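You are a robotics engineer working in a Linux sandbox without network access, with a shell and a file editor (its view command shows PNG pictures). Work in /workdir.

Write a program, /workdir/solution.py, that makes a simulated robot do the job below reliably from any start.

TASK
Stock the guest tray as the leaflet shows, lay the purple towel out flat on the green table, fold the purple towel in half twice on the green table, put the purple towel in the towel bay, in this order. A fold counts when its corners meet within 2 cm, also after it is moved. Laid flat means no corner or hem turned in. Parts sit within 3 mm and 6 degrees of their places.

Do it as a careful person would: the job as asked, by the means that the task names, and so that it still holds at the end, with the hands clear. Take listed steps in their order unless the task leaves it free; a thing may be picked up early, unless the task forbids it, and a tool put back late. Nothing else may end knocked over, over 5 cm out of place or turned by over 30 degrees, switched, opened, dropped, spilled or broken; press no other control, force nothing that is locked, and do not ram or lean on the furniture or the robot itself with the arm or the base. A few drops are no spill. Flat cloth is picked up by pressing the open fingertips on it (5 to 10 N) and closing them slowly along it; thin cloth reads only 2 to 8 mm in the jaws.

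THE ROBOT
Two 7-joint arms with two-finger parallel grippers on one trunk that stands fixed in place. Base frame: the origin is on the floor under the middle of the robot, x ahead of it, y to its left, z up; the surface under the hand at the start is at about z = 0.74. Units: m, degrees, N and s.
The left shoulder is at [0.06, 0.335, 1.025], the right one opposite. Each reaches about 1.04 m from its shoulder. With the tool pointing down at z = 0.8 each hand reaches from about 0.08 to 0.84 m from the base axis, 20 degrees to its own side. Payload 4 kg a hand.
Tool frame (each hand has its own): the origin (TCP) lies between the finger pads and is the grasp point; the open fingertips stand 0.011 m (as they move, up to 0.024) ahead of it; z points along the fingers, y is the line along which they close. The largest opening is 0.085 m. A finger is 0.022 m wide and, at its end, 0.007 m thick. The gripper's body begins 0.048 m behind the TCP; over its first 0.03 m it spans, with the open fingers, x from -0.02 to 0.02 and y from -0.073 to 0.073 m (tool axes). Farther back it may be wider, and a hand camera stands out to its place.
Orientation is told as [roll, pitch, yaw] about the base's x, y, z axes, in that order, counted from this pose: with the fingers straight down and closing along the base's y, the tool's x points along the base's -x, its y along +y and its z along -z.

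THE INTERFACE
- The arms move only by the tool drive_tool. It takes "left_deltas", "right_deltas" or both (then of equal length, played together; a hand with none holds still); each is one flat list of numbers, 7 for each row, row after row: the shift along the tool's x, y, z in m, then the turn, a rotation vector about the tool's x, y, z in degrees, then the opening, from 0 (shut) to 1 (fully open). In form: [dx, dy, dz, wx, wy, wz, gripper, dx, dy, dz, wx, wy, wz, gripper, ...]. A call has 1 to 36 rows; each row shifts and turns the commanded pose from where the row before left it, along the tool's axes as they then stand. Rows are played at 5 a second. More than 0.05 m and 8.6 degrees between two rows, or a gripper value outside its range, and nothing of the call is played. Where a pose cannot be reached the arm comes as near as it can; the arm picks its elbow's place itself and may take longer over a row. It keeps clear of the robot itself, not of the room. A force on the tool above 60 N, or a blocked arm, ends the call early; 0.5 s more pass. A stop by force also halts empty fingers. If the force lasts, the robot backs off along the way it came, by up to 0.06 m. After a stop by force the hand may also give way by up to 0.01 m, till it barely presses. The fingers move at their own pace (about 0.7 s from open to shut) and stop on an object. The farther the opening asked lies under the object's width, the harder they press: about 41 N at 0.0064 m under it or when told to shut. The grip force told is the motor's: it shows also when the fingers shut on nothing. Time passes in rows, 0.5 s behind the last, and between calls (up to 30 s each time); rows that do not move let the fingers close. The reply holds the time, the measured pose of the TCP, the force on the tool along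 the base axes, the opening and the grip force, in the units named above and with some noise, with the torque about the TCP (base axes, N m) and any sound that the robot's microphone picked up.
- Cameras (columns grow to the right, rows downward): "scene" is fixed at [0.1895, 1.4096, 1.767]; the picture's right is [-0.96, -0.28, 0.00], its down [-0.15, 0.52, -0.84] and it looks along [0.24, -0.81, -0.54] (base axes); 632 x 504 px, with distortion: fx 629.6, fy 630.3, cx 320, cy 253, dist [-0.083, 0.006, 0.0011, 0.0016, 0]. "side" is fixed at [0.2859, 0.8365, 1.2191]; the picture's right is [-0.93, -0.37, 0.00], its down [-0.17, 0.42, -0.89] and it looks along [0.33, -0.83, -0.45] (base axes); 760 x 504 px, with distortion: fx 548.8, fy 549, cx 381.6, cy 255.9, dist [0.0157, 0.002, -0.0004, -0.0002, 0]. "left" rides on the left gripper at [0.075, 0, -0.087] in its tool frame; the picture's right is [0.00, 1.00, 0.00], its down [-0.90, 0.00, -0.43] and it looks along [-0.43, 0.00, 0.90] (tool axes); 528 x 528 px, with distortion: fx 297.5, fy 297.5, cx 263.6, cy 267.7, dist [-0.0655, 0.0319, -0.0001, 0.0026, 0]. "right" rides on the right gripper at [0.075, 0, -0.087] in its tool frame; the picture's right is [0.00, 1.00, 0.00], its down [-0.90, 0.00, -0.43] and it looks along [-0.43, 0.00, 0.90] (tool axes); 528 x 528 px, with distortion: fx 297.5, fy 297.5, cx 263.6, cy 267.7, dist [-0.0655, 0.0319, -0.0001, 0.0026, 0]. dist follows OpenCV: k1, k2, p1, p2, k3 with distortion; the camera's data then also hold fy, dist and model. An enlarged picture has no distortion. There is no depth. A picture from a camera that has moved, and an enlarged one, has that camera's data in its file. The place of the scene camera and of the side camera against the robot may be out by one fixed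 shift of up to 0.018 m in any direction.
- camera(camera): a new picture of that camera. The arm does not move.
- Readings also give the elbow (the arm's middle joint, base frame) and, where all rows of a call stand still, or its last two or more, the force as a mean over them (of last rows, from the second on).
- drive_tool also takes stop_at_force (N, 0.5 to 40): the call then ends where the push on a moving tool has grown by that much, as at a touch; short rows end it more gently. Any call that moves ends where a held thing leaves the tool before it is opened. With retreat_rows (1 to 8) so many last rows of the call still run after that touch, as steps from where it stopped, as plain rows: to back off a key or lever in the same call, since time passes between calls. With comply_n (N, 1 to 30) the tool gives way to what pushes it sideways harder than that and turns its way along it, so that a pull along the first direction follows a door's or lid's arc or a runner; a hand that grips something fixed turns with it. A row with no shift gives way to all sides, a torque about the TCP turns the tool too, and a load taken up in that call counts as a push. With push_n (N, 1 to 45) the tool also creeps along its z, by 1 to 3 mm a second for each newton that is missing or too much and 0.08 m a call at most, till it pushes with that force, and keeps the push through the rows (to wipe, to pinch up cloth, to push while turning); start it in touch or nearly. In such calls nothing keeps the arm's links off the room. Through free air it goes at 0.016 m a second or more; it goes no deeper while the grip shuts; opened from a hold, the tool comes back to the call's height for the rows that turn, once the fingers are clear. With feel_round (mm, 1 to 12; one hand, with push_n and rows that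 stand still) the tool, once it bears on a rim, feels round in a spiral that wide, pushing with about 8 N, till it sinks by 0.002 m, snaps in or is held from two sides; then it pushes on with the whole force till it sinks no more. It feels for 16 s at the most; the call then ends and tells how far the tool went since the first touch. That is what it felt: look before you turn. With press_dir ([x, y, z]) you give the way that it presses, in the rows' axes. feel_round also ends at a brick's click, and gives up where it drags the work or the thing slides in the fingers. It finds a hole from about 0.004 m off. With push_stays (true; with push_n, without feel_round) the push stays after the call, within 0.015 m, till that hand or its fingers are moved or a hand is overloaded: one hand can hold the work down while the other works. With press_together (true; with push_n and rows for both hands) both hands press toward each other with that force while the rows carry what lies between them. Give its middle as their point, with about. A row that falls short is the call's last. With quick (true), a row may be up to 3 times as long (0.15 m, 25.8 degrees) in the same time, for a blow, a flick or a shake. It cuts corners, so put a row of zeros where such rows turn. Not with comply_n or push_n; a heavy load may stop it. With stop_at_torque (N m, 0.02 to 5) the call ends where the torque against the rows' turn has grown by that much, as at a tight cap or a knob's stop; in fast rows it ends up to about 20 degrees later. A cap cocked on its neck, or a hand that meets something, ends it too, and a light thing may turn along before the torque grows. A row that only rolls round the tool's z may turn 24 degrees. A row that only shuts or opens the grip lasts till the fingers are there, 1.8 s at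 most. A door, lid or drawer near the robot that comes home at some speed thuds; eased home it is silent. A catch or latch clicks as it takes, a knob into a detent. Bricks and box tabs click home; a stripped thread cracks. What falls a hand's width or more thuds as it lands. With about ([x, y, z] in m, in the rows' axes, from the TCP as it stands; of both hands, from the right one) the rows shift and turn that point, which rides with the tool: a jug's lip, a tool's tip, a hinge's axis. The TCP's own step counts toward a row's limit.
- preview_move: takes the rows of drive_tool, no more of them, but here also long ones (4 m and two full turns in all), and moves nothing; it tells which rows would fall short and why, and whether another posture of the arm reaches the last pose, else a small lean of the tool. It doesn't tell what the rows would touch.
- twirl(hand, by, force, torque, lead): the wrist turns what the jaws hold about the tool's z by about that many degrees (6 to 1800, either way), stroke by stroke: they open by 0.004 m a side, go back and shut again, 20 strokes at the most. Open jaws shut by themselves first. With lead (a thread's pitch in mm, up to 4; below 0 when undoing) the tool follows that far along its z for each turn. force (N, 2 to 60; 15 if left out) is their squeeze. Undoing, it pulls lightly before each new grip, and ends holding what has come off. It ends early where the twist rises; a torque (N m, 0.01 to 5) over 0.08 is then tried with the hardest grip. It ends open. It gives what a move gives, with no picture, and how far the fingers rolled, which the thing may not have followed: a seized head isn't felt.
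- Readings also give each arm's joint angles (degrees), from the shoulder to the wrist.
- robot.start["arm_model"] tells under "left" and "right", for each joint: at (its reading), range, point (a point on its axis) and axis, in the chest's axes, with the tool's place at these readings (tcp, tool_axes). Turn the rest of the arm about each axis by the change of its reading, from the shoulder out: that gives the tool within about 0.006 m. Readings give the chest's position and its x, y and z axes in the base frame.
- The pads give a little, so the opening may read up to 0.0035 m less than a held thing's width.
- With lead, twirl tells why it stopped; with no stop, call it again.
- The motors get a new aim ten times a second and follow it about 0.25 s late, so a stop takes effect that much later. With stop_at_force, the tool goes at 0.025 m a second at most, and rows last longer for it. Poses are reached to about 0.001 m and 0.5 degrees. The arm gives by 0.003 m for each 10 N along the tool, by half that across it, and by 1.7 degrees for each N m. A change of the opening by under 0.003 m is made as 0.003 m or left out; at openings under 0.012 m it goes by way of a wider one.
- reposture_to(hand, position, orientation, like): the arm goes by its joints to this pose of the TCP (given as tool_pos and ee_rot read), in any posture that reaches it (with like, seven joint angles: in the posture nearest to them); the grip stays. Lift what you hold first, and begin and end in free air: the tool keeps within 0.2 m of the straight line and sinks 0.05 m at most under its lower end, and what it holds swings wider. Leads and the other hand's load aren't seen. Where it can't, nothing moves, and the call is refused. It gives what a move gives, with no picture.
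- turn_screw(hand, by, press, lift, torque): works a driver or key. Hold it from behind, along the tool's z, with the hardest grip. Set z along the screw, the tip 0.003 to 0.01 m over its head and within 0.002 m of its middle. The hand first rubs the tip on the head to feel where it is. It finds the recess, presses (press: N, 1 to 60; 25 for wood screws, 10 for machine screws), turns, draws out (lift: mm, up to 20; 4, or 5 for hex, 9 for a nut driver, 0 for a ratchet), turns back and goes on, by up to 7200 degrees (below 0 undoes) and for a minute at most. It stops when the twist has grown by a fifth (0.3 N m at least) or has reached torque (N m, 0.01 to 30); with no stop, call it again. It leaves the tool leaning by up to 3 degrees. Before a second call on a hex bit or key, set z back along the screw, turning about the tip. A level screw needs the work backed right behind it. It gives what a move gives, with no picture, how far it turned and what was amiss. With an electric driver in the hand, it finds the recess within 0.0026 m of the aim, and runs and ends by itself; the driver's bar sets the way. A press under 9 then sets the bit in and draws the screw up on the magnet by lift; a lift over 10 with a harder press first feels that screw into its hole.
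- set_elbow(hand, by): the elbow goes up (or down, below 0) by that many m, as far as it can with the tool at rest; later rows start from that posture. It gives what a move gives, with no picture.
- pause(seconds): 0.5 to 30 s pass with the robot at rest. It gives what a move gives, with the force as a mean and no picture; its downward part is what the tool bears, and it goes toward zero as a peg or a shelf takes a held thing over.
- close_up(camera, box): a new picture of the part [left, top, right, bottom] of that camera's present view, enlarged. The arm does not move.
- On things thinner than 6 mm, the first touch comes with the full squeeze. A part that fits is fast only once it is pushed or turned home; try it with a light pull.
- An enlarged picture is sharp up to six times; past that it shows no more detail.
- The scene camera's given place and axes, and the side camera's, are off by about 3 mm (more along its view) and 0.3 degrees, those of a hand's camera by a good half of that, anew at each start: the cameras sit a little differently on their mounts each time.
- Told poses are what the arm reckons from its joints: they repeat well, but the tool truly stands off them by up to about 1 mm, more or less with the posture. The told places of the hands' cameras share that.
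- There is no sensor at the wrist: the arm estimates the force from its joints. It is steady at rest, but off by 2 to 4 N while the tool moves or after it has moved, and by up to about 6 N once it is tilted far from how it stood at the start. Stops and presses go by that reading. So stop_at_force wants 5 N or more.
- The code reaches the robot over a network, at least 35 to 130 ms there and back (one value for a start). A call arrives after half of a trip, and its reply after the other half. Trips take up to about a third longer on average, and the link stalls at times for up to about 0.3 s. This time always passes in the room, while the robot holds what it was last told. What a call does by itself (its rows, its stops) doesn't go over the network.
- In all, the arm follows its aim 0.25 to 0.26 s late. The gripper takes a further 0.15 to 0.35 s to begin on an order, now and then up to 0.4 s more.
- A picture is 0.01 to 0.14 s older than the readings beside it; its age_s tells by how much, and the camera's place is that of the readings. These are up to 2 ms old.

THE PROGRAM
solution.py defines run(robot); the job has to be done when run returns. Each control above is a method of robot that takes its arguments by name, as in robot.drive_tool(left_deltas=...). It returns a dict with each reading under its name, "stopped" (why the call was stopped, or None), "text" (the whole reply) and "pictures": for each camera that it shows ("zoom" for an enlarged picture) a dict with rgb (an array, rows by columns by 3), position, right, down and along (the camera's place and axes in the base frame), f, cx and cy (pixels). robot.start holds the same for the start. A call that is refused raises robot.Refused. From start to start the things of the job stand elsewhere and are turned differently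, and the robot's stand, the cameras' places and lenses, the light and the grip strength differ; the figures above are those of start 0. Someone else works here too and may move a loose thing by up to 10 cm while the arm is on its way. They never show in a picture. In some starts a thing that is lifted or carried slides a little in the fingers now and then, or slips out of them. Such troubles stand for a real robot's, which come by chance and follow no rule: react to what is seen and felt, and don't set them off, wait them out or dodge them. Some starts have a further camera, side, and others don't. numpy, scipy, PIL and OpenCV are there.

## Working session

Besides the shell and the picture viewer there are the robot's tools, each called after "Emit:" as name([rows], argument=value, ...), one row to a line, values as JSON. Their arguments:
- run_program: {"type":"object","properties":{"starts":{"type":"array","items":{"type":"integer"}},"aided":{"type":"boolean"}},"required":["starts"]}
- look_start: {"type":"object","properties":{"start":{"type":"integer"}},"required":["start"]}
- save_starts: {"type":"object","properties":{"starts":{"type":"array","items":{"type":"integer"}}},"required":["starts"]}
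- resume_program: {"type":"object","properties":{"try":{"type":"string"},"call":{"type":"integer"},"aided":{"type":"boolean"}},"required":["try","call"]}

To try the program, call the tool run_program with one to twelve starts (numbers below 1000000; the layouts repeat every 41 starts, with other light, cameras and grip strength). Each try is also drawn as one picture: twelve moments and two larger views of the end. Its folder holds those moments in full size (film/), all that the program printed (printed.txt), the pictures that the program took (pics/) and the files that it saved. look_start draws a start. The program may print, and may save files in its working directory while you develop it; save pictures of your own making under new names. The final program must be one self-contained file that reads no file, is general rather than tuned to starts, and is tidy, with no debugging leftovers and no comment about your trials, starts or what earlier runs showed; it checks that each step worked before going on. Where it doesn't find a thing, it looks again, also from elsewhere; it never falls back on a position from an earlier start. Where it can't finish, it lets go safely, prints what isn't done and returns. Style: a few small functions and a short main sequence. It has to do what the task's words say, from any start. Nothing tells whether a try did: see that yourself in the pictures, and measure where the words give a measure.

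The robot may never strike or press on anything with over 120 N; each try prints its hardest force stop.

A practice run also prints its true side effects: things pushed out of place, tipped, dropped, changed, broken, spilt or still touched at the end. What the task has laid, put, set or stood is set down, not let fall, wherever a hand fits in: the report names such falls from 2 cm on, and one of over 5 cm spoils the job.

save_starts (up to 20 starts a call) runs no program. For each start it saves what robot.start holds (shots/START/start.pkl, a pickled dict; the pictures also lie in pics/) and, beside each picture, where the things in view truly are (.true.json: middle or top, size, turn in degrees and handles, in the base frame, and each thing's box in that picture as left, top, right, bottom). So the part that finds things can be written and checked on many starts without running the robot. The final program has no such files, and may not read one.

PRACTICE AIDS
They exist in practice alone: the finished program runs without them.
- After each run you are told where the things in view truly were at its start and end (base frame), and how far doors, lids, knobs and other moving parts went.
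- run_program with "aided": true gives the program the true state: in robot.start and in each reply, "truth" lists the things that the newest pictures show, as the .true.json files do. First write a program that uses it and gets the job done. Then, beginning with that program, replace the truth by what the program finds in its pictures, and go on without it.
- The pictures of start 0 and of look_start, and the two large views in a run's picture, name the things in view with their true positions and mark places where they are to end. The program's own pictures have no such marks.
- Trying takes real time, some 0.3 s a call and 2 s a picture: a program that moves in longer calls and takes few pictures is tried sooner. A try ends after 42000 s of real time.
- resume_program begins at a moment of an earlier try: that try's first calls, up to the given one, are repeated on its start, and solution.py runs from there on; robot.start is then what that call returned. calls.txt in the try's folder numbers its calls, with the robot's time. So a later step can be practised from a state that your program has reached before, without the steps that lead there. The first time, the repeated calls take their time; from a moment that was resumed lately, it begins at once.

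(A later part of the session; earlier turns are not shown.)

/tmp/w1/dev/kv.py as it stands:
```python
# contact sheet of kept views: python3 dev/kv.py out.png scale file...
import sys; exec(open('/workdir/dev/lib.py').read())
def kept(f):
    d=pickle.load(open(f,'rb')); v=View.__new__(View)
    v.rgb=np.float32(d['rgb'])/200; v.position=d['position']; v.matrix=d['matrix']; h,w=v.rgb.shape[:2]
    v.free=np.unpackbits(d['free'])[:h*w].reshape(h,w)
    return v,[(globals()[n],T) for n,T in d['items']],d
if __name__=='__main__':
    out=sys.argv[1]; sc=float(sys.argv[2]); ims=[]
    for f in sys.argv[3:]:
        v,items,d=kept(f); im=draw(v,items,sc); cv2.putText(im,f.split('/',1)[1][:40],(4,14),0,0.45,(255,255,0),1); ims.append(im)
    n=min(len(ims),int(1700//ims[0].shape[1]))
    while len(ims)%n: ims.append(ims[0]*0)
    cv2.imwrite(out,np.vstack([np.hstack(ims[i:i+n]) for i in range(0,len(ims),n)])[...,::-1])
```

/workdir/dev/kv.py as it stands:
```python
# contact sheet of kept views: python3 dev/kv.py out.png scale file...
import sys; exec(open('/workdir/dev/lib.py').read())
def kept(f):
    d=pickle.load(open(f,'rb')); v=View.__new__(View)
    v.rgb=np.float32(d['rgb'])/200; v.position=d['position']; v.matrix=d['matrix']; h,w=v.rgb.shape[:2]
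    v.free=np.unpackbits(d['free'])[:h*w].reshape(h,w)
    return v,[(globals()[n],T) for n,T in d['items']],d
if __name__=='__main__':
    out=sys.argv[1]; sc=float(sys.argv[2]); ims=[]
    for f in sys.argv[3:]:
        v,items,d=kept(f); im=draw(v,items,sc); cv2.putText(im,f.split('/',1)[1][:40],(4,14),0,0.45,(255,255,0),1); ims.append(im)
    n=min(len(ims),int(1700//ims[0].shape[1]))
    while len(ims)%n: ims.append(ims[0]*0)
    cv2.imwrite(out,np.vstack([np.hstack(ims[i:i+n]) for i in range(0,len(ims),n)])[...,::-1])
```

```bash
cd /workdir; grep -v -E "exp |level|update (tray|board)" runs/052_start229/log.txt | sed -n '28,215p' | cut -c1-210 | grep -v -E "update (shampoo|body|soap|cup|lid)"
```

```text
[48 86 356] close cup [[0.83, 0.83], [0.8, 0.83]] [538.4 164.  768.6] yaw -22.7 tilt 86.4
[51 91 395] grip cup 0.056 0.0557 18.8 [ 0.1 -0.2 -0.1] r[ 0.2  0.  -0.1] [3.6, 57.7, 2.9, 69.5, -23.5, 72.1, 141.5]
[52 96 429] elbow left 0.087 [89.7, 67.9, 53.0, 105.2, 17.5, 35.9, 63.6]
[53 99 443]    -> [69.0, 56.0, 18.1, 104.3, 57.0, 54.2, 30.0]
[54 99 446] in hand cup 0.82 [ 0.7  0.3 -0.1] r[-0.1 -0.2  0.1] | slid 0.83 [-0.2  0.4  0.8] r[-0.2 -1.8  0.3]
[56 102 463] set down 0.8 [0.0, -0.5, 1.5]
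[57 103 468] seat cup 1.28 grip [-2.3  4.  70.6] yaw 120.0 tilt 165.0
[60 112 507] close cup [[1.33, 0.78], [0.64, 0.67]] [507.6 140.9 738.9] yaw 44.8 tilt 2.0
[63 118 530] grip cup 0.056 0.0557 18.3 [-0.6  0.3 -1.2] r[-0.1 -0.1  0.1] [45.1, 55.8, -18.3, 66.1, 34.7, 58.9, 91.8]
[65 125 560] in hand cup 0.78 [-0.8 -0.7  0.2] r[ 0.4 -0.3 -0.1] | slid 0.83 [-1.1 -0.8  1.8] r[ 0.5  0.4 -0.1]
[65 125 560] tray 0.92 [ 670.3 -319.2  739.5] yaw -96.2 tilt 0.1 moved [0, 3]
[67 126 568] in hand cup 0.79 [ 0.  -0.1  0. ] r[ 0.1  0.  -0. ] | slid 0.84 [-0.2 -0.   1.6] r[ 0.1  0.7 -0. ]
[67 126 568] tray 0.92 [ 670.5 -319.3  739.7] yaw -96.2 tilt 0.1 moved [5, -3]
[70 131 591] lowered cup 1.3 [-0.  -0.2 -1.3] r[0.3 0.2 0.3] [-0.5, -1.1, -0.1] [0.5, 65.4, -22.4, 41.7, 30.3, 64.0, 139.6]
[75 135 603] check seated/free 0.8 0.81
[75 135 603] check cup 0.8 [-4, 0, -3] 0.9 
[75 135 604] relay lid left 0.02 [504. 140. 740.] yaw 0.0 tilt 0.0 grip [ 0.   0.  39.1] yaw -150.0 tilt 180.0
[78 140 616] close lid [[0.83, 0.83], [0.64, 0.67]] [565.9 378.8 748.3] yaw 7.8 tilt 1.2
[81 146 627] grip lid 0.015 0.0154 18.5 [-0.6 -0.3 -0.2] r[-0.1  0.  -0.1] [-19.1, 47.1, -22.3, 91.7, 22.8, 45.9, 132.2]
[83 150 642] in hand lid 0.62 [-0.8  0.   0. ] r[-0.  0.  0.] | slid 0.64 [-1.7  0.3  1.6] r[ 0.  -1.8  0. ]
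[85 154 651] set down -0.1 [-0.6, 0.2, 2.2]
[86 155 654] seat lid 1.58 grip [-5.9  1.6 40.2] yaw 165.0 tilt 165.0
[89 162 669] close lid [[0.77, 0.77], [0.61, 0.64]] [503.2 138.4 740.5] yaw -1.2 tilt 2.1
[92 168 679] grip lid 0.015 0.0157 17.1 [ 0.3  0.1 -0. ] r[-0.   0.4 -0. ] [41.7, 59.4, -25.6, 67.3, 42.9, 58.3, 86.5]
[93 170 685] stopped: stopped in row 7 (right hand): the held thing left the tool; the commanded pose is now the measured one []
[93 170 685] Trouble: Trouble('stopped in row 7 (right hand): the held thing left the tool; the commanded pose is now the measured one')
[107 187 724] update toothbrush box 0.98 [736.1 343.2 746.3] yaw 93.8 tilt 2.1
[107 187 725] update toothbrush box 0.95 [747.  411.5 753. ] yaw 91.2 tilt 6.2
[107 187 727] relay lid left 0.11 [500. 124. 740.] yaw 0.0 tilt 0.0 grip [ 0.   0.  39.1] yaw -165.0 tilt 180.0
[110 195 745] close lid [[0.79, 0.79], [0.57, 0.6]] [503.1 142.5 741. ] yaw -2.6 tilt 0.7
[113 201 757] grip lid 0.015 0.0157 20.5 [ 0.1 -0.1  0.3] r[-0.1  0.1 -0. ] [4.9, 46.9, -28.6, 97.8, 30.6, 43.4, 118.0]
[115 204 767] in hand lid 0.6 [-1.2  0.1  0. ] r[-0.   0.2 -0. ] | slid 0.62 [-1.   0.1  0.4] r[ 0.  -1.6 -0. ]
[117 207 777] set down -0.2 [-1.3, 0.2, 0.5]
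[118 208 780] seat lid 1.55 grip [-5.3  3.1 40.2] yaw 150.0 tilt 165.0
[121 216 796] close lid [[0.78, 0.78], [0.59, 0.62]] [498.7 122.8 740.8] yaw 0.2 tilt 2.2
[124 221 807] grip lid 0.015 0.0157 18.2 [ 0.2 -0.  -0.7] r[-0.5 -0.3 -0. ] [42.9, 59.4, -23.6, 66.5, 41.1, 61.5, 73.0]
[126 228 830] in hand lid 0.73 [ 0.9 -0.5 -0.2] r[ 0.1 -0.  -0. ] | slid 0.72 [ 1.8 -0.4  0.6] r[ 0.1  3.2 -0. ]
[126 228 830] tray 0.93 [ 670.3 -319.4  739.6] yaw -96.3 tilt 0.1 moved [-2, 3]
[128 230 836] in hand lid 0.73 [0.  0.1 0. ] r[ 0.1 -0.  -0. ] | slid 0.72 [-0.1  0.1 -0.4] r[ 0.1 -0.9 -0. ]
[128 230 836] tray 0.93 [ 670.4 -319.3  739.7] yaw -96.2 tilt 0.1 moved [3, 0]
[131 234 851] lowered lid -1.1 [-1.4 -0.3  1.6] r[ 0.1 -0.4  0.1] [-0.7, -1.9, 0.3] [-1.0, 63.8, -29.4, 40.8, 37.1, 67.8, 137.7]
[136 238 861] check seated/free 0.62 0.65
[136 238 861] check lid 0.62 [19, -10, 1] 0.2 
[136 238 861] relay toothbrush box left 1.34 [500. 124. 740.] yaw 90.0 tilt 0.0 grip [  6.  -0. 149.] yaw -0.0 tilt 165.0
[139 249 882] close toothbrush box [[0.78, 0.78]] [740.7 339.9 746. ] yaw 91.5 tilt 1.3
[139 249 882] Trouble: Trouble('the toothbrush box lies otherwise than it seemed')
[154 272 934] update toothbrush box 1.01 [736.4 343.8 746. ] yaw 91.2 tilt 2.1
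[154 272 934] update toothbrush box 1.02 [747.9 409.  749.2] yaw 91.8 tilt 4.1
[154 272 936] relay toothbrush box left 3.45 [500. 120. 740.] yaw 90.0 tilt 0.0 grip [  0.    5.9 148.5] yaw -90.0 tilt 165.0
[157 282 956] close toothbrush box [[0.92, 0.92]] [743.4 343.8 749.7] yaw 91.5 tilt 0.0
[160 287 967] grip toothbrush box 0.024 0.0237 14.4 [ 0.3 -0.2 -0.4] r[0.2 0.1 0.1] [0.1, 46.6, 2.7, 65.7, -2.3, 52.7, 1.3]
[162 294 998] in hand toothbrush box 0.69 [ 0.2  0.4 -0. ] r[-0.2  0.3 -0. ] | slid 0.73 [ 0.7  0.4 -1.2] r[-0.2  0.1 -0. ]
[164 297 1008] set down -0.0 [-1.1, -0.3, 1.7]
[165 299 1011] seat toothbrush box 1.71 grip [  0.    5.9 148.5] yaw 90.0 tilt 165.0
[168 308 1032] close toothbrush box [[0.91, 0.91]] [498.3 118.7 739.9] yaw 90.3 tilt 0.2
[171 313 1044] grip toothbrush box 0.024 0.0237 13.6 [ 0.1 -0.6 -0.8] r[ 0.3 -0.1 -0.1] [33.4, 49.3, -37.7, 72.3, 46.0, 64.5, 101.7]
[174 322 1072] in hand toothbrush box 0.75 [-1.4 -0.6  0. ] r[ 0.1 -0.1 -0. ] | slid 0.93 [ 0.8 -0.6  4.2] r[ 0.2  0.7 -0. ]
[174 322 1072] SLID
[174 322 1072] tray 0.91 [ 670.4 -319.9  739.5] yaw -96.3 tilt 0.2 moved [0, -4]
[176 324 1077] in hand toothbrush box 0.92 [-0.2 -0.   0.1] r[0. 0. 0.] | slid 0.92 [-0.1  0.   0.1] r[-0.  0.  0.]
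[176 324 1077] tray 0.92 [ 670.4 -319.7  739.3] yaw -96.3 tilt 0.0 moved [3, 1]
[176 324 1077]    corners 1 6
[178 331 1107] lowered toothbrush box -1.2 [0.  0.5 1.2] r[-0.1 -0.1 -0.1] [-1.5, -2.2, 3.1] [-13.2, 61.4, -41.0, 44.6, 41.3, 68.1, 158.0]
[183 335 1123] check seated/free 0.88 0.88
[183 335 1123] check toothbrush box 0.88 [1, -1, -1] 0.3 
[183 335 1123] relay toothbrush box left 0.24 [500. 120. 740.] yaw 90.0 tilt 0.0 grip [  0.    0.  149.4] yaw 180.0 tilt 180.0
[186 341 1135] close toothbrush box [[0.91, 0.91]] [741.8 406.7 749.2] yaw 91.0 tilt 1.6
[188 345 1144] close toothbrush box [[0.89, 0.89]] [741.4 404.  749.6] yaw 91.8 tilt 0.1
[191 351 1156] grip toothbrush box 0.024 0.0237 14.4 [-0.2  0.2 -0.7] r[-0.1  0.1 -0.4] [0.5, 47.1, 15.8, 65.6, -16.7, 54.1, 14.8]
[193 357 1176] in hand toothbrush box 0.73 [ 0.4 -0.   0. ] r[-0.   0.3  0. ] | slid 0.77 [ 0.6 -0.  -0.3] r[-0.   0.2 -0. ]
[195 361 1185] set down -0.2 [-0.2, -0.3, 1.8]
[196 362 1188] seat toothbrush box 4.77 grip [  0.    5.9 148.5] yaw -90.0 tilt 165.0
[199 372 1210] close toothbrush box [[0.89, 0.89]] [500.3 119.8 742.2] yaw 89.4 tilt 0.2
[202 378 1222] grip toothbrush box 0.024 0.0237 14.7 [0.4 0.3 0.3] r[ 0.5 -0.2  0.1] [66.3, 45.5, 28.9, 73.9, -11.9, 54.1, -41.1]
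[205 389 1255] in hand toothbrush box 0.68 [ 0.3 -0.1  0.1] r[-0. -0.  0.] | slid 0.77 [-2.3 -0.4  6. ] r[-0.   0.5 -0. ]
[205 389 1255] SLID
[205 389 1255] tray 0.89 [ 671.4 -318.1  739.8] yaw -96.2 tilt 0.0 moved [14, 16]
[207 390 1260] in hand toothbrush box 0.79 [ 0.3 -0.1  0. ] r[0.  0.1 0. ] | slid 0.79 [ 1. -0. -2.] r[-0.  -0.1  0. ]
[207 390 1260] tray 0.84 [ 671.2 -318.3  739.7] yaw -96.3 tilt 0.0 moved [-3, -2]
[207 390 1260]    corners 2 6
[209 396 1278] lowered toothbrush box 18.1 [  6.    3.2 -17.3] r[2.7 3.5 0.7] [-1.1, -0.8, 0.3] [1.0, 53.7, 24.9, 50.4, -27.4, 62.6, 14.0]
[211 397 1283] in hand toothbrush box 0.74 [0.9 0.5 0.1] r[-0.1  0.5 -0. ] | slid 0.77 [-2.1  0.3 -1.2] r[-0.1 -0.8  0. ]
[211 397 1283] tray 0.84 [ 670.8 -318.3  739.9] yaw -96.2 tilt 0.0 moved [-4, 0]
[211 397 1283]    corners 2 6
[213 402 1299] lowered toothbrush box 17.5 [  4.    0.9 -17.1] r[-3.2  2.8 -0.7] [-1.2, -1.4, 1.3] [6.1, 55.2, 27.9, 47.5, -22.1, 64.6, 8.1]
[215 404 1306] in hand toothbrush box 0.66 [ 0.3 -0.2  0.2] r[ 0. -0. -0.] | slid 0.74 [-5.7 -1.3 -1.6] r[ 0.3 -2.3  0. ]
[215 404 1306] tray 0.88 [ 671.2 -318.6  739.6] yaw -96.3 tilt 0.0 moved [3, -3]
[215 404 1306]    corners 2 6
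[217 408 1318] lowered toothbrush box 19.4 [  4.4  -0.4 -19.3] r[6.9 7.1 1.2] [0.2, 1.1, 0.9] [-2.7, 49.5, 19.7, 59.7, -29.9, 55.2, 20.0]
[219 410 1326] in hand toothbrush box 0.61 [ 0.3 -0.5  0.2] r[0.1 0.  0.1] | slid 0.72 [-7.8 -0.5 -1.8] r[ 0.1 -3.1  0.1]
[219 410 1326] tray 0.87 [ 671.7 -318.4  739.6] yaw -96.2 tilt 0.0 moved [5, 2]
[219 410 1326]    corners 2 6
[221 415 1343] lowered toothbrush box 16.3 [  3.8  -3.3 -15.8] r[-0.5  1.1  0.1] [-2.2, 0.6, 2.2] [2.2, 57.3, 24.6, 41.4, -22.3, 69.5, 7.8]
[223 417 1349] in hand toothbrush box 0.53 [1.8 0.4 0.4] r[ 0.1  0.4 -0. ] | slid 0.59 [-11.7  -0.2  -3.6] r[ 0.1 -4.8 -0.1]
[223 417 1349] tray 0.87 [ 671.3 -318.6  739.5] yaw -96.2 tilt 0.0 moved [-5, -2]
[223 417 1349]    corners 2 6
[225 422 1366] lowered toothbrush box 17.1 [  4.3   0.9 -16.6] r[2.6 2.5 0.5] [-0.6, -0.1, 2.3] [-0.3, 55.1, 21.9, 46.2, -23.7, 66.1, 11.2]
[227 424 1372] in hand toothbrush box 0.48 [1.4 1.9 0.4] r[-0.   0.3  0. ] | slid 0.66 [-15.8  -0.1  -5.6] r[-0.  -6.6  0. ]
[227 424 1372] SLID
[227 424 1372] tray 0.88 [ 671.3 -318.3  739.8] yaw -96.3 tilt 0.0 moved [-2, 3]
[227 424 1372]    corners 2 6
[229 427 1382] lowered toothbrush box 20.4 [  7.4  -1.  -19.8] r[-8.9  9.3 -3.5] [0.2, -0.8, 4.0] [18.2, 46.4, 31.4, 74.7, -17.5, 35.3, 6.4]
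[231 430 1391] in hand toothbrush box 0.64 [-1.4 -0.2 -0. ] r[ 0.1 -0.3  0. ] | slid 0.7 [-1.3 -0.5 -0.9] r[ 0.  -0.5  0. ]
[231 430 1392] tray 0.83 [ 671.4 -318.2  739.7] yaw -96.3 tilt 0.0 moved [1, 0]
[231 430 1392]    corners 2 6
[233 434 1409] lowered toothbrush box 17.6 [  6.4   0.9 -16.5] r[3.6 4.3 1.4] [-0.9, -1.6, 2.3] [0.4, 48.1, 19.7, 64.0, -26.9, 47.5, 17.3]
[235 436 1416] in hand toothbrush box 0.66 [ 1.8 -0.9  0.6] r[ 0.   0.5 -0. ] | slid 0.66 [ 2.  -0.9  0.5] r[ 0.   0.5 -0. ]
[235 436 1416] tray 0.84 [ 671.9 -318.   739.8] yaw -96.2 tilt 0.0 moved [5, 3]
[235 436 1416]    corners 2 6
[237 442 1435] lowered toothbrush box 16.3 [  7.1  -2.3 -14.8] r[-0.3  1.2 -0.5] [0.2, -1.7, 2.4] [3.7, 52.0, 22.6, 54.9, -21.5, 55.4, 10.7]
[239 443 1441] in hand toothbrush box 0.58 [ 1.2 -0.1  0.5] r[-0.   0.3 -0. ] | slid 0.58 [-7.4  0.  -4.1] r[ 0.  -3.5 -0. ]
[239 443 1441] tray 0.84 [ 671.9 -318.4  739.7] yaw -96.2 tilt 0.0 moved [-1, -5]
[239 443 1441]    corners 2 6
[241 448 1456] lowered toothbrush box 17.3 [  4.4   1.3 -17.1] r[4.  4.  1.3] [-0.2, 0.0, 2.1] [-1.0, 48.5, 18.1, 62.6, -25.4, 49.1, 16.8]
[243 449 1463] in hand toothbrush box 0.48 [ 1.2 -0.7  0.6] r[-0.   0.3 -0. ] | slid 0.5 [-30.1   0.1  -8.1] r[  0.  -10.8  -0. ]
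[243 449 1463] tray 0.84 [ 671.7 -318.4  739.7] yaw -96.2 tilt 0.0 moved [-2, 0]
[243 449 1463]    corners 2 6
[245 454 1480] lowered toothbrush box 16.0 [  4.6  -1.7 -15.4] r[-1.2  1.5 -0.9] [0.0, 0.2, -0.1] [4.2, 51.4, 21.8, 56.0, -19.4, 54.8, 9.6]
[245 454 1480] Trouble: Trouble('the toothbrush box would not go into its seat')
[249 465 1513] in hand toothbrush box 0.42 [ 1.  -0.3  0.4] r[ 0.  0. -0.] | slid 0.63 [-29.8   2.6 -10.3] r[ -0. -12.   0.]
[249 465 1513] SLID
[251 470 1525] set down -7.3 [-0.7, -0.1, 1.6]
[267 490 1576] update toothbrush box 1.01 [511.1 119.5 739.6] yaw 90.3 tilt 0.4
[267 490 1578] seat toothbrush box 4.77 grip [  0.    5.9 148.5] yaw -90.0 tilt 165.0
[269 499 1595] close toothbrush box [[0.89, 0.89]] [497.8 111.9 744. ] yaw 91.1 tilt 6.5
[272 504 1605] grip toothbrush box 0.024 0.0237 13.9 [-0.4 -0.3 -0.1] r[-0.1  0.  -0.1] [70.0, 48.7, 39.4, 71.9, -22.0, 56.8, -32.4]
[275 515 1639] in hand toothbrush box 0.62 [ 0.7 -1.2  0.2] r[ 0.  0. -0.] | slid 0.81 [-2.3 -0.7  7.5] r[0.  0.9 0.1]
[275 515 1639] SLID
[275 515 1639] tray 0.86 [ 671.5 -318.3  739.5] yaw -96.3 tilt 0.1 moved [11, 12]
[277 516 1643] in hand toothbrush box 0.8 [-0.2 -0.1  0.1] r[0. 0. 0.] | slid 0.8 [-0.1 -0.2 -0.3] r[ 0.1 -0.1  0.1]
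[277 516 1643] tray 0.88 [ 671.3 -318.1  739.6] yaw -96.3 tilt 0.0 moved [-2, 2]
[277 516 1643]    corners 2 6
[279 522 1664] lowered toothbrush box 16.9 [  4.2   0.4 -16.4] r[ 0.1  0.1 -0.1] [-0.2, -0.6, 1.9] [4.2, 59.5, 35.9, 38.9, -33.3, 73.6, 11.8]
[281 524 1670] in hand toothbrush box 0.61 [1.6 0.7 0.5] r[-0.1  0.4 -0. ] | slid 0.73 [-4.3  0.8 -2.5] r[-0.2 -2.3 -0. ]
[281 524 1670] SLID
[281 524 1670] tray 0.86 [ 671.3 -318.4  739.7] yaw -96.3 tilt 0.0 moved [-1, -3]
[281 524 1670]    corners 2 6
[283 529 1688] lowered toothbrush box 19.5 [  6.2   1.  -18.5] r[-4.3  4.4 -1.1] [-0.6, -1.1, 0.9] [12.5, 52.6, 37.1, 58.0, -30.1, 56.3, 13.7]
[285 531 1695] in hand toothbrush box 0.73 [1.3 0.2 0.3] r[-0.   0.3 -0. ] | slid 0.74 [-3.7 -0.8 -1.2] r[ 0.2 -1.6  0. ]
[285 531 1695] tray 0.84 [ 671.6 -318.5  739.8] yaw -96.2 tilt 0.0 moved [2, -1]
[285 531 1695]    corners 2 6
[287 535 1711] lowered toothbrush box 20.1 [  4.7   0.1 -20. ] r[6.1 6.1 1.9] [-1.6, 0.6, 2.0] [1.9, 49.6, 28.4, 62.1, -37.8, 54.7, 23.9]
[289 537 1718] in hand toothbrush box 0.7 [-0.7 -0.3 -0.1] r[-0.  -0.1 -0. ] | slid 0.72 [-6.  -0.9 -1.7] r[ 0.  -2.2  0. ]
[289 537 1718] tray 0.84 [ 670.9 -318.1  739.8] yaw -96.2 tilt 0.0 moved [-7, 4]
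[289 537 1718]    corners 2 6
[291 543 1738] lowered toothbrush box 17.9 [  5.2  -2.4 -17.2] r[-2.   2.6 -0.5] [-1.6, -1.0, 0.8] [8.5, 53.8, 33.4, 52.9, -29.1, 60.8, 12.9]
[293 544 1745] in hand toothbrush box 0.6 [ 0.3 -0.1  0. ] r[ 0.1 -0.2  0. ] | slid 0.7 [-7.9 -1.1 -2.3] r[ 0.2 -3.3  0.1]
[293 544 1745] tray 0.85 [ 671.4 -318.2  739.5] yaw -96.3 tilt 0.0 moved [5, -1]
[293 544 1745]    corners 2 6
[295 548 1759] lowered toothbrush box 20.3 [  5.5   1.6 -20.2] r[7.  7.7 2.4] [1.3, -0.8, 2.4] [0.0, 47.3, 24.7, 66.8, -37.5, 50.0, 26.1]
[297 551 1769] in hand toothbrush box 0.64 [1.  0.5 0.2] r[-0.   0.4  0. ] | slid 0.7 [-8.4 -0.6 -3.2] r[ 0.1 -3.4  0. ]
[297 551 1769] tray 0.84 [ 671.5 -318.5  739.8] yaw -96.3 tilt 0.0 moved [0, -3]
[297 551 1769]    corners 2 6
[299 556 1786] lowered toothbrush box 18.5 [  5.6  -1.4 -17.8] r[-4.   4.3 -1.2] [-0.1, -0.8, 2.5] [10.8, 52.1, 32.7, 57.3, -25.8, 56.2, 11.4]
[301 558 1793] in hand toothbrush box 0.54 [1.6 0.6 0.2] r[-0.1  0.4 -0. ] | slid 0.61 [-12.8  -1.2   0. ] r[ 0.1 -3.9  0. ]
[301 558 1793] tray 0.85 [ 671.4 -318.2  739.9] yaw -96.3 tilt 0.0 moved [-1, 3]
[301 558 1793]    corners 2 6
[303 563 1809] lowered toothbrush box 19.3 [  4.9   1.5 -19.1] r[5.2 5.5 1.6] [-0.2, -2.0, 1.3] [0.9, 49.9, 25.0, 60.0, -32.7, 55.3, 20.2]
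[305 564 1817] in hand toothbrush box 0.51 [1.1 0.8 0.3] r[-0.  -0.3 -0. ] | slid 0.61 [-15.4  -1.1  -5.3] r[ 0.1 -6.1  0. ]
[305 564 1817] tray 0.85 [ 671.4 -318.   739.7] yaw -96.3 tilt 0.0 moved [-1, 2]
[305 564 1817]    corners 2 6
[307 569 1834] lowered toothbrush box 18.9 [  5.2  -2.3 -18.5] r[-4.1  4.4 -1.7] [-1.4, -0.6, 2.7] [10.5, 51.1, 30.6, 58.7, -23.8, 55.0, 10.9]
[309 571 1841] in hand toothbrush box 0.44 [-1.5  0.6 -0.1] r[-0.1 -0.  -0. ] | slid 0.59 [-15.9  -1.8  -4.6] r[-0.1 -5.5 -0. ]
[309 571 1841] SLID
[309 571 1841] tray 0.87 [ 671.5 -318.7  739.5] yaw -96.3 tilt 0.0 moved [1, -7]
[309 571 1841]    corners 2 6
[311 576 1862] lowered toothbrush box 16.3 [  5.6   2.3 -15.3] r[-0.2  0.1  0.3] [-1.0, -0.3, 2.0] [4.9, 52.2, 27.3, 55.8, -27.3, 55.4, 13.8]
[313 578 1868] in hand toothbrush box 0.63 [1.2 0.9 0.5] r[-0.   0.1 -0. ] | slid 0.67 [-6.6 -0.1 -1.3] r[-0.  -2.6 -0. ]
[313 578 1868] tray 0.84 [ 671.9 -318.4  739.7] yaw -96.2 tilt 0.0 moved [3, 3]
[313 578 1868]    corners 2 6
[315 583 1888] lowered toothbrush box 16.3 [  7.5  -1.5 -14.6] r[-1.   1.9 -0.8] [-0.2, 1.5, 1.9] [6.6, 50.3, 26.4, 60.4, -25.6, 50.7, 13.9]
[315 583 1888] Trouble: Trouble('the toothbrush box would not go into its seat')
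[319 594 1922] in hand toothbrush box 0.43 [2.  1.4 0.7] r[ 0. -0.  0.] | slid 0.63 [-21.8  -2.  -10.2] r[-0.  -9.1  0. ]
[319 594 1922] SLID
[321 598 1932] set down -1.9 [-1.5, -0.5, 2.0]
```

```bash
cd /workdir; grep -v -E "exp |level|update (tray|board)" runs/052_start229/log.txt | sed -n '216,300p' | cut -c1-210 | grep -v -E "update (shampoo|body|cup|lid)" | head -70; python3 dev/kv.py view/a.png 1 runs/052_start229/v{174,176,199,205,207,211,275,277}_toothbrush*.pkl
```

```text
[337 619 1983] update toothbrush box 0.95 [490.3  63.6 740. ] yaw 90.5 tilt 0.3
[337 619 1983] update soap dish 1.05 [453.6 363.9 746.2] yaw 129.4 tilt 8.3
[337 619 1983] update soap 1.17 [486.9 258.1 747.5] yaw 75.4 tilt 4.7
[337 619 1984] seat toothbrush box 4.75 grip [  0.    5.9 148.5] yaw -90.0 tilt 165.0
[339 627 1998] elbow right 0.055 [84.1, 44.3, 63.8, 83.2, -34.6, 63.2, -19.5]
[340 629 2002]    -> [64.2, 33.6, 23.7, 82.4, -2.6, 55.7, -43.7]
[341 629 2003] close toothbrush box [[0.89, 0.89]] [476.4  54.3 743.7] yaw 91.1 tilt 6.9
[344 634 2014] grip toothbrush box 0.024 0.0237 15.0 [ 0.1 -0.1 -1. ] r[0.2 0.  0.1] [61.7, 38.8, 22.1, 85.2, -4.3, 47.3, -42.5]
[347 644 2046] in hand toothbrush box 0.77 [ 0.2 -0.4  0. ] r[-0.1  0.1  0. ] | slid 0.8 [-0.6 -0.4  2.4] r[-0.1  0.6  0. ]
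[347 644 2046] tray 0.85 [ 671.2 -318.1  739.6] yaw -96.3 tilt 0.2 moved [8, 16]
[349 646 2051] in hand toothbrush box 0.76 [0.1 0.2 0. ] r[-0.1  0.1  0. ] | slid 0.8 [-0.5  0.1  1.7] r[-0.1  0.4  0. ]
[349 646 2051] tray 0.83 [ 671.  -318.3  739.8] yaw -96.2 tilt 0.0 moved [-3, -3]
[349 646 2051]    corners 2 6
[351 654 2082] lowered toothbrush box 2.2 [ 2.7 -0.2 -1.5] r[-0.1  0.6 -0. ] [-0.1, -0.2, 2.9] [1.1, 57.2, 21.1, 44.9, -20.3, 64.9, 8.3]
[352 655 2090]   again 2.2
[357 660 2107] check seated/free 0.83 0.84
[357 660 2107] check toothbrush box 0.83 [3, 7, 0] 0.1 
[357 660 2108] relay soap dish left 1.87 [504. 140. 740.] yaw 135.0 tilt 0.0 grip [-4.9  0.  29.3] yaw 180.0 tilt 165.0
[360 669 2125] close soap dish [[1.26, 0.9], [0.89, 0.92]] [455.6 364.2 744.2] yaw 129.4 tilt 7.2
[363 674 2138] grip soap dish 0.05 0.0499 17.3 [0.2 0.4 0.6] r[-0.4 -0.4 -0.1] [12.9, 39.0, 12.3, 113.3, 6.9, 32.2, 40.5]
[364 676 2144] stopped: stopped in row 8 (left hand): the held thing left the tool; the commanded pose is now the measured one []
[364 676 2144] Trouble: Trouble('stopped in row 8 (left hand): the held thing left the tool; the commanded pose is now the measured one')
[378 693 2198] update soap 1.16 [486.4 259.2 747.9] yaw 75.5 tilt 5.6
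[378 693 2199] update soap dish 0.84 [454.3 363.8 745.7] yaw 131.3 tilt 11.4
[378 693 2199] relay soap dish left 2.12 [504. 140. 740.] yaw 90.0 tilt 0.0 grip [-0.  -3.5 24. ] yaw -90.0 tilt 165.0
[381 703 2224] close soap dish [[1.28, 0.91], [0.9, 0.93]] [455.6 363.3 744.4] yaw 131.3 tilt 6.8
[384 708 2236] grip soap dish 0.074 0.0739 17.8 [ 0.2 -0.1 -0.2] r[ 0.1 -0.1 -0.1] [0.1, 41.0, 17.4, 110.2, -30.2, 41.3, -2.4]
[386 713 2253] in hand soap dish 0.87 [-0.6  0.1  0.1] r[-0.1 -0.7  0. ] | slid 0.88 [-0.8  0.   0.4] r[-0.1 -1.   0.1]
[388 717 2264] set down -0.6 [-1.6, -0.6, 0.2]
[389 718 2268] seat soap dish 3.66 grip [ 0.   0.  23.1] yaw 90.0 tilt 180.0
[392 727 2288] close soap dish [[1.26, 0.89], [0.85, 0.88]] [503.9 140.  738.6] yaw 90.4 tilt 0.5
[395 733 2300] grip soap dish 0.074 0.0739 18.0 [ 0.3  0.5 -0.2] r[ 0.2 -0.  -0. ] [37.3, 64.4, -24.0, 56.0, 24.3, 64.0, 120.9]
[397 739 2321] in hand soap dish 0.63 [1.9 1.  0. ] r[-0.  -0.2  0. ] | slid 0.82 [ 0.3 -0.2  3.6] r[ 0.1  0.1 -0.1]
[397 739 2321] SLID
[397 739 2321] tray 0.91 [ 670.6 -319.5  739.8] yaw -96.2 tilt 0.1 moved [1, 1]
[399 740 2326] in hand soap dish 0.81 [-0.1 -0.1 -0. ] r[ 0. -0.  0.] | slid 0.82 [ 0.  -0.1 -0.2] r[0.1 0.1 0.1]
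[399 740 2326] tray 0.91 [ 670.4 -319.2  739.8] yaw -96.2 tilt 0.0 moved [-1, 3]
[402 745 2341] lowered soap dish -1.2 [-0.7 -0.   1.2] r[ 0.2 -0.5  0.2] [0.2, -1.1, 2.1] [-2.3, 68.3, -25.5, 41.7, 24.9, 73.1, 158.5]
[407 750 2356] check seated/free 0.87 0.88
[407 750 2356] check soap dish 0.87 [2, -3, -16] 0.3 
[407 750 2356] relay soap left 0.18 [504. 140. 740.] yaw 75.0 tilt 0.0 grip [ 0.   0.  37.4] yaw 180.0 tilt 180.0
[410 755 2372] close soap [[0.97, 0.97]] [487.4 258.8 745.5] yaw 75.2 tilt 0.9
[413 760 2390] grip soap 0.038 0.0381 17.7 [-0.4 -0.1 -0.5] r[ 0.3 -0.4  0.2] [2.8, 38.5, -9.9, 108.4, 11.9, 33.7, 84.2]
[415 764 2407] in hand soap 0.96 [-0.7 -0.4  0. ] r[-0.   0.4  0.1] | slid 0.96 [-2.  -0.3  1.8] r[-0.  -1.9 -0.1]
[417 768 2418] set down -0.0 [-1.0, -0.9, 1.9]
[418 769 2421] seat soap 2.92 grip [ 0.   0.  33.1] yaw 90.0 tilt 180.0
[421 776 2441] close soap [[0.97, 0.97]] [505.1 138.9 737.2] yaw 74.7 tilt 3.6
[424 781 2456] grip soap 0.062 0.0621 18.4 [-0.9  0.1 -0.1] r[ 0.1 -0.1 -0.2] [35.5, 64.3, -28.5, 55.9, 28.3, 65.6, 103.6]
[426 788 2482] in hand soap 0.56 [ 3.3 -2.2  0. ] r[-0.1  0.  -0. ] | slid 0.93 [-2.1 -0.2  5.6] r[-0.  -4.5 -0.2]
[426 788 2482] SLID
[426 788 2482] tray 0.94 [ 670.6 -319.3  739.7] yaw -96.3 tilt 0.0 moved [4, -1]
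[426 788 2482] Trouble: Trouble('the soap has turned in the fingers')
[428 794 2506] in hand soap 0.96 [ 0.1 -0.1 -0. ] r[ 0.2 -0.  -0. ] | slid 0.96 [ 0.1 -0.2 -0.1] r[ 0.2  0.  -0. ]
[430 798 2518] set down -1.1 [0.4, -2.2, 0.2]
[446 816 2572] update soap 1.16 [502.7 138.9 739.7] yaw 90.2 tilt 3.0
[446 816 2573] seat soap 2.96 grip [ 0.   0.  33.1] yaw 90.0 tilt 180.0
[449 823 2592] close soap [[0.97, 0.97]] [504.3 139.2 737.5] yaw 90.0 tilt 3.2
[452 828 2605] grip soap 0.062 0.0621 17.7 [ 0.2 -0.  -0.5] r[-0.1  0.  -0.1] [34.3, 64.9, -32.1, 56.2, 31.6, 66.3, 117.4]
[454 834 2629] in hand soap 0.73 [1.6 0.8 0. ] r[-0. -0.  0.] | slid 0.94 [-1.1 -0.2  4.7] r[-0.  -2.7 -0. ]
[454 834 2629] SLID
[454 834 2630] tray 0.94 [ 670.3 -319.2  740.1] yaw -96.3 tilt 0.2 moved [0, 5]
[456 835 2635] in hand soap 0.94 [ 0.  -0.2 -0. ] r[ 0.  -0.1 -0. ] | slid 0.93 [ 0.7 -0.1 -0.6] r[-0.   1.4 -0.1]
[456 835 2635] tray 0.94 [ 670.7 -319.5  739.8] yaw -96.3 tilt 0.0 moved [4, -3]
[459 841 2656] lowered soap -1.3 [-1.1  0.2  1.2] r[-0.  -0.2  0.2] [-2.2, -0.5, 1.1] [-2.4, 71.9, -32.1, 32.3, 29.9, 82.8, 159.2]
[464 844 2668] check seated/free 0.95 0.95
[464 844 2668] check soap 0.95 [0, 2, -5] 0.2 
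[464 844 2669] relay shampoo left 0.43 [476.  52. 740.] yaw -90.0 tilt 0.0 grip [ 0.   0.  72.4] yaw -45.0 tilt 180.0
[467 851 2687] close shampoo [[0.91, 0.91], [0.69, 0.72]] [740.5 268.4 748. ] yaw 2.0 tilt 0.1
[470 857 2701] grip shampoo 0.03 0.0294 18.4 [ 0.7 -0.4 -0. ] r[-0.3 -0.1 -0. ] [5.1, 64.6, 0.4, 39.5, -0.5, 76.2, 37.9]
[472 863 2723] in hand shampoo 0.84 [-1.2 -0.3 -0. ] r[ 0.1  0.3 -0. ] | slid 0.84 [-0.9 -0.3 -0.4] r[ 0.2  0.2 -0. ]
```

View /workdir/view/a.png

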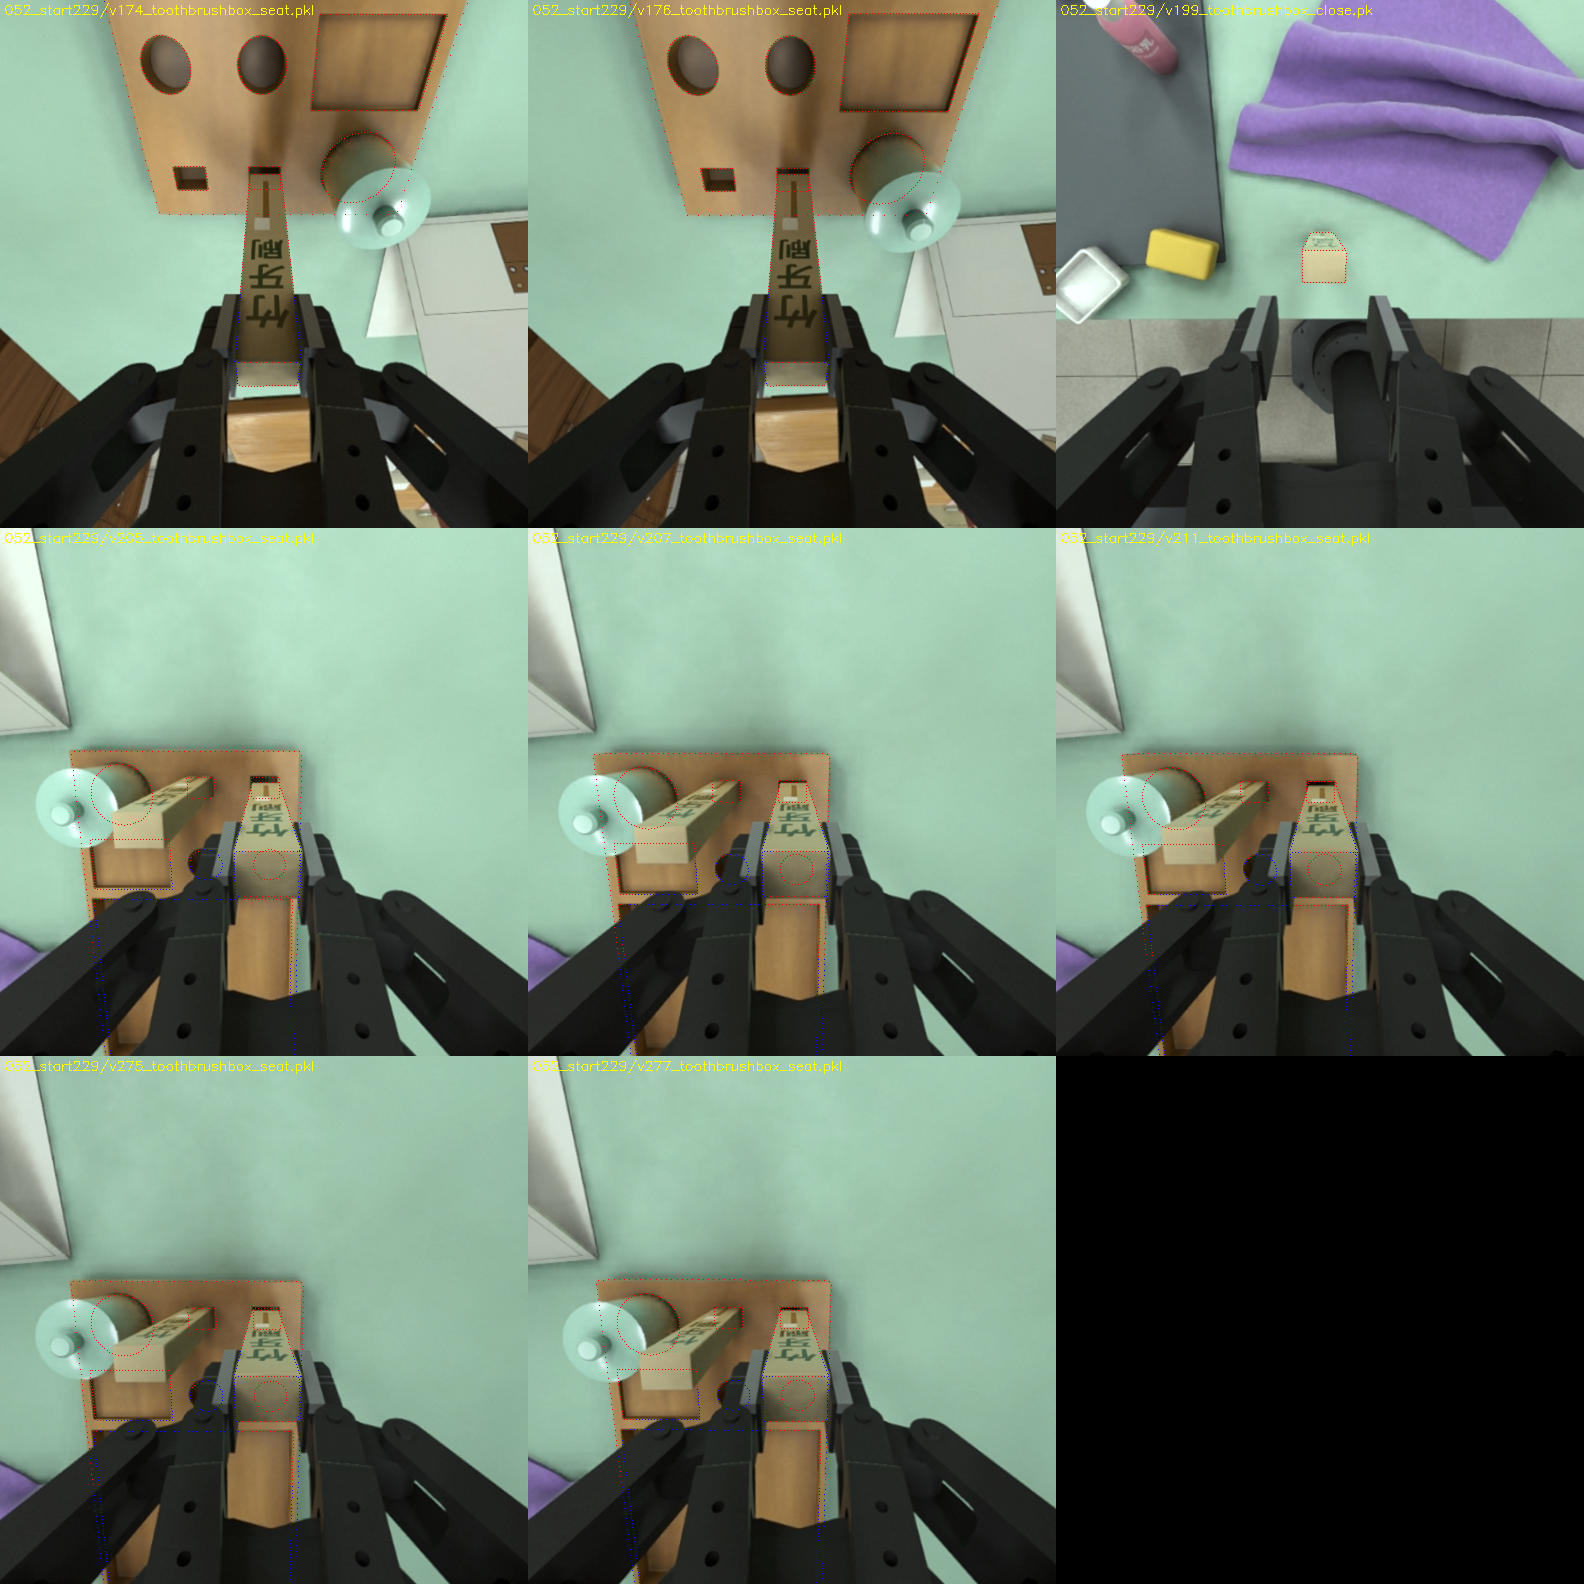

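```bash
cd /workdir; cat dev/rp.py; cat src_050/y_trial.py; python3 dev/rp.py 048; python3 dev/rp.py 049; python3 dev/rp.py 050
```

```text
# repeats of the stow on the table: change of A,B,D relative to C (near, open end)
from tx import *
import collections
K=collections.defaultdict(list); verbose='-v' in sys.argv
for run in [a for a in sys.argv[1:] if a[0]!='-']:
  for d in sorted(glob.glob(f'/workdir/runs/{run}_start*')):
    for i,l in enumerate(re.findall(r'REP (.*)',open(d+'/log.txt').read())):
        name,o,b,p,la,a,w=eval(l); o=np.array(o); b,p,la,a=[np.array(x,float) for x in (b,p,la,a)]
        K[name].append((d.split('/')[-1].replace('_start','_')+'.%d'%i,rel(b,o),rel(a,o),a[:,2]-740,w,rel(p,o),rel(la,o)))
for name,v in sorted(K.items()):
    ch=np.array([x[2]-x[1] for x in v]); c=ch-ch.mean(1,keepdims=True); dev=c-c.mean(0)
    print('##',name,len(v),'mean',s(ch.mean(0)),'| sd of corners near',np.round(np.sqrt((dev**2).sum(0)/max(len(v)-1,1))[:,0],1),'out',np.round(np.sqrt((dev**2).sum(0)/max(len(v)-1,1))[:,1],1),'rms %.1f'%np.sqrt((c**2).mean()))
    if verbose:
        for x in v: print('  ',x[0].ljust(9),s(x[1]),'| change',s(x[2]-x[1]),'| z',np.int32(x[3]).tolist(),'w%2d'%(x[4]*1000),'[%2d>%2d]'%(worst(x[1])[1],worst(x[2])[1]))
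def true_corners():  #dev
    return mm([t for t in DEV.get('truth') or [] if t['name'] == 'purple towel' and 'own_corners' in t][0]['own_corners'])  #dev
def spy(tag):  #dev
    if VAR.get('spy'): DEV['scene'].arms.play(); cv2.imwrite('u%03d_%s.jpg' % (DEV['n'], tag), DEV['scene'].arms.call('camera', camera='left')['pictures']['left']['rgb'][..., 2::-1])  #dev
def trial(scene):  #dev
    hand = scene.arms.right; base = dict(VAR)  #dev
    for name in VAR['plan']:  #dev
        VAR.clear(); VAR.update(base); VAR.update(base['kinds'][name])  #dev
        outline = look_at_towel(scene, 4); before = true_corners()  #dev
        if not outline.measures(SIDE / 2, SIDE / 2, 0.06): return  #dev
        right = unit(np.mean(outline.ends(RIGHT), axis=0) - np.mean(outline.ends(LEFT), axis=0)); near = np.cross(right, Z); side = VAR.get('side', 'R')  #dev
        if side == 'R': outward = right; edge = outline.edge(outline.middle + VAR['offset'] * near, outward)  #dev
        if side == 'N': outward = near; edge = outline.edge(outline.middle + VAR['offset'] * right, outward)  #dev
        if side == 'F': outward = -near; edge = outline.edge(outline.middle + VAR['offset'] * right, outward)  #dev
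        if side == 'D': outward = unit(outline.corners[2] - outline.middle); edge = outline.edge(outline.middle, outward)  #dev
        if VAR.get('turn'): outward = unit(outward + np.tan(np.radians(VAR['turn'])) * (near if side == 'R' else right)); edge = outline.edge(edge, outward)  #dev
        obstacles = Obstacles(scene)  #dev
        pinch = max([Pinch(hand, edge, outward, sense, VAR['bite'], 4, VAR['shut']) for sense in (1, -1)], key=lambda p: ease(obstacles, p, [p.start]))  #dev
        park(scene, hand.other)  #dev
        if VAR.get('spy'):  #dev
            aim = outline.middle + 0.04 * right; spot = aim + VAR['spy'][0] * near + VAR['spy'][1] * right  #dev
            travel(scene, hand.other, tool_pose(spot + 0.12 * Z, heading(aim - spot) + 180, np.cross(Z, unit(spot - aim)) * 35), JAWS).play()  #dev
        take(scene, [pinch]); spy('pinched'); pinched = true_corners(); width = hand.reading('width')  #dev
        tips = pinch.edge - pinch.outward * pinch.flap  #dev
        if VAR.get('lift', True):  #dev
            for tool in laying(pinch, outline, tips, outward, True)[0][::-1]: hand.go(tool, stride=0.018)  #dev
            aside = unit(edge - outline.middle - outward * ((edge - outline.middle) @ outward))  #dev
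            for i, tool in enumerate(laying(pinch, outline, tips + 0.008 * outward, outward)[0][1:]):  #dev
                hand.go(moved(tool, -aside * VAR.get('sweep', (0, 0, 0))[i] + outward * VAR.get('over', (0, 0, 0))[i] + Z * VAR.get('up', (0, 0, 0))[i]), stride=0.015)  #dev
        start = hand.aim  #dev
        for a, b, c in VAR.get('wiggle', ()): hand.go(moved(start, a * outward + b * np.cross(Z, outward) + c * Z), stride=0.01)  #dev
        hand.play(); laid = true_corners(); tnote('in')  #dev
        w = hand.reading('width'); strokes = []  #dev
        for opening, lead, up in VAR.get('strokes') or [(VAR['open'], VAR['lead'], 0.005)]: strokes.append((((opening - w) / 2 + lead) * outward + up * Z, opening)); w = opening  #dev
        if VAR.get('slide'):  #dev
            opening, *way = VAR['slide']; start = hand.aim  #dev
            for k in (1, 2, 3, 4, 4): hand.step(start, hand.reading('width') + (opening - hand.reading('width')) * k / 4)  #dev
            for out, up in way: hand.go(moved(start, out * outward + up * Z), stride=0.008)  #dev
            strokes = []  #dev
        let_go(scene, [hand], *strokes)  #dev
        note('REP', repr((name, np.round(right[:2], 3).tolist(), before, pinched, laid, true_corners(), round(width, 4))))  #dev
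    look_at_towel(scene, 4)  #dev
## base 5 mean  -1, 13  -1, 13   1, 18 | sd of corners near [7.7 3.5 7.7 7.1] out [4.9 7.  6.4 6. ] rms 7.5
## diag 5 mean  -4, 10  -1, 12  -7, 10 | sd of corners near [3.1 2.4 8.9 4.3] out [ 6.9  7.4 20.2  6. ] rms 9.0
## far 4 mean   6, -4  15, -6  -1, -1 | sd of corners near [ 8.7  4.6 11.7  5.8] out [ 6.9 10.9  9.7  8.4] rms 8.9
## hem 5 mean   9, -6  12, -7  12, -6 | sd of corners near [3.1 8.8 8.5 4. ] out [1.6 2.9 5.  1.5] rms 6.1
## near 5 mean  -2, -1   0, -3  -2,  0 | sd of corners near [1.3 1.1 1.8 1.5] out [1.4 1.3 1.1 1.1] rms 1.6
## small 5 mean   0,  6   2,  8  -5,  5 | sd of corners near [ 3.5  5.6 14.3 11.4] out [5.1 5.4 5.5 5.1] rms 7.6
## tilt 5 mean  -2, -5   0, -8  -3,  1 | sd of corners near [2.3 3.  5.9 1.9] out [3.2 4.3 8.  1.8] rms 4.7
## wig 4 mean   6, 11  -1,  9   3, 19 | sd of corners near [8.8 8.1 6.4 8.8] out [4.2 7.6 7.9 9.7] rms 8.5
## N30 3 mean  -4,  6  -3,  4  -3,  4 | sd of corners near [3.7 2.3 6.  1.5] out [0.8 3.8 3.1 1.6] rms 3.2
## N42 4 mean  -5, -1  -4,  0  -9,  1 | sd of corners near [ 1.5  5.9  5.8 10.3] out [2.8 4.  4.7 4.5] rms 5.3
## N50t 1 mean   9,  1  11,  3   9,  0 | sd of corners near [0. 0. 0. 0.] out [0. 0. 0. 0.] rms 3.1
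## R28 2 mean   7,-10   9,-12   6, -4 | sd of corners near [4.1 2.3 7.9 1.5] out [1.5 2.2 7.2 3.5] rms 5.2
## R42s 1 mean  -3, -9  -3, -9  -3, -6 | sd of corners near [0. 0. 0. 0.] out [0. 0. 0. 0.] rms 2.9
## R50t 2 mean   1, -1   1,  1   1,  3 | sd of corners near [2.3 0.7 1.8 0.2] out [1.2 4.6 4.  1.7] rms 2.1
## t30 7 mean  -1,  2   0, -2  -2,  4 | sd of corners near [1.6 1.3 1.4 0.9] out [7.2 4.5 7.4 4.6] rms 4.5
## t30s 7 mean   0, -7   3, -6  -1, -2 | sd of corners near [1.6 4.1 1.8 3.4] out [2.3 8.2 5.3 5.4] rms 4.7
## t45n 4 mean  -7,  1  -2,  0 -12,  3 | sd of corners near [0.7 4.  5.3 9.3] out [1.2 3.  4.  4.7] rms 5.3
## t45o 8 mean   0, -2   4,-10  -1,  2 | sd of corners near [3.2 6.7 3.5 1.8] out [ 7.4 17.1  7.6  4.3] rms 8.2
## t45s 8 mean  -7, -5 -13,-20  -9,  2 | sd of corners near [4.  9.8 8.8 5.1] out [ 5.5 20.4 13.3  8.4] rms 12.0
```

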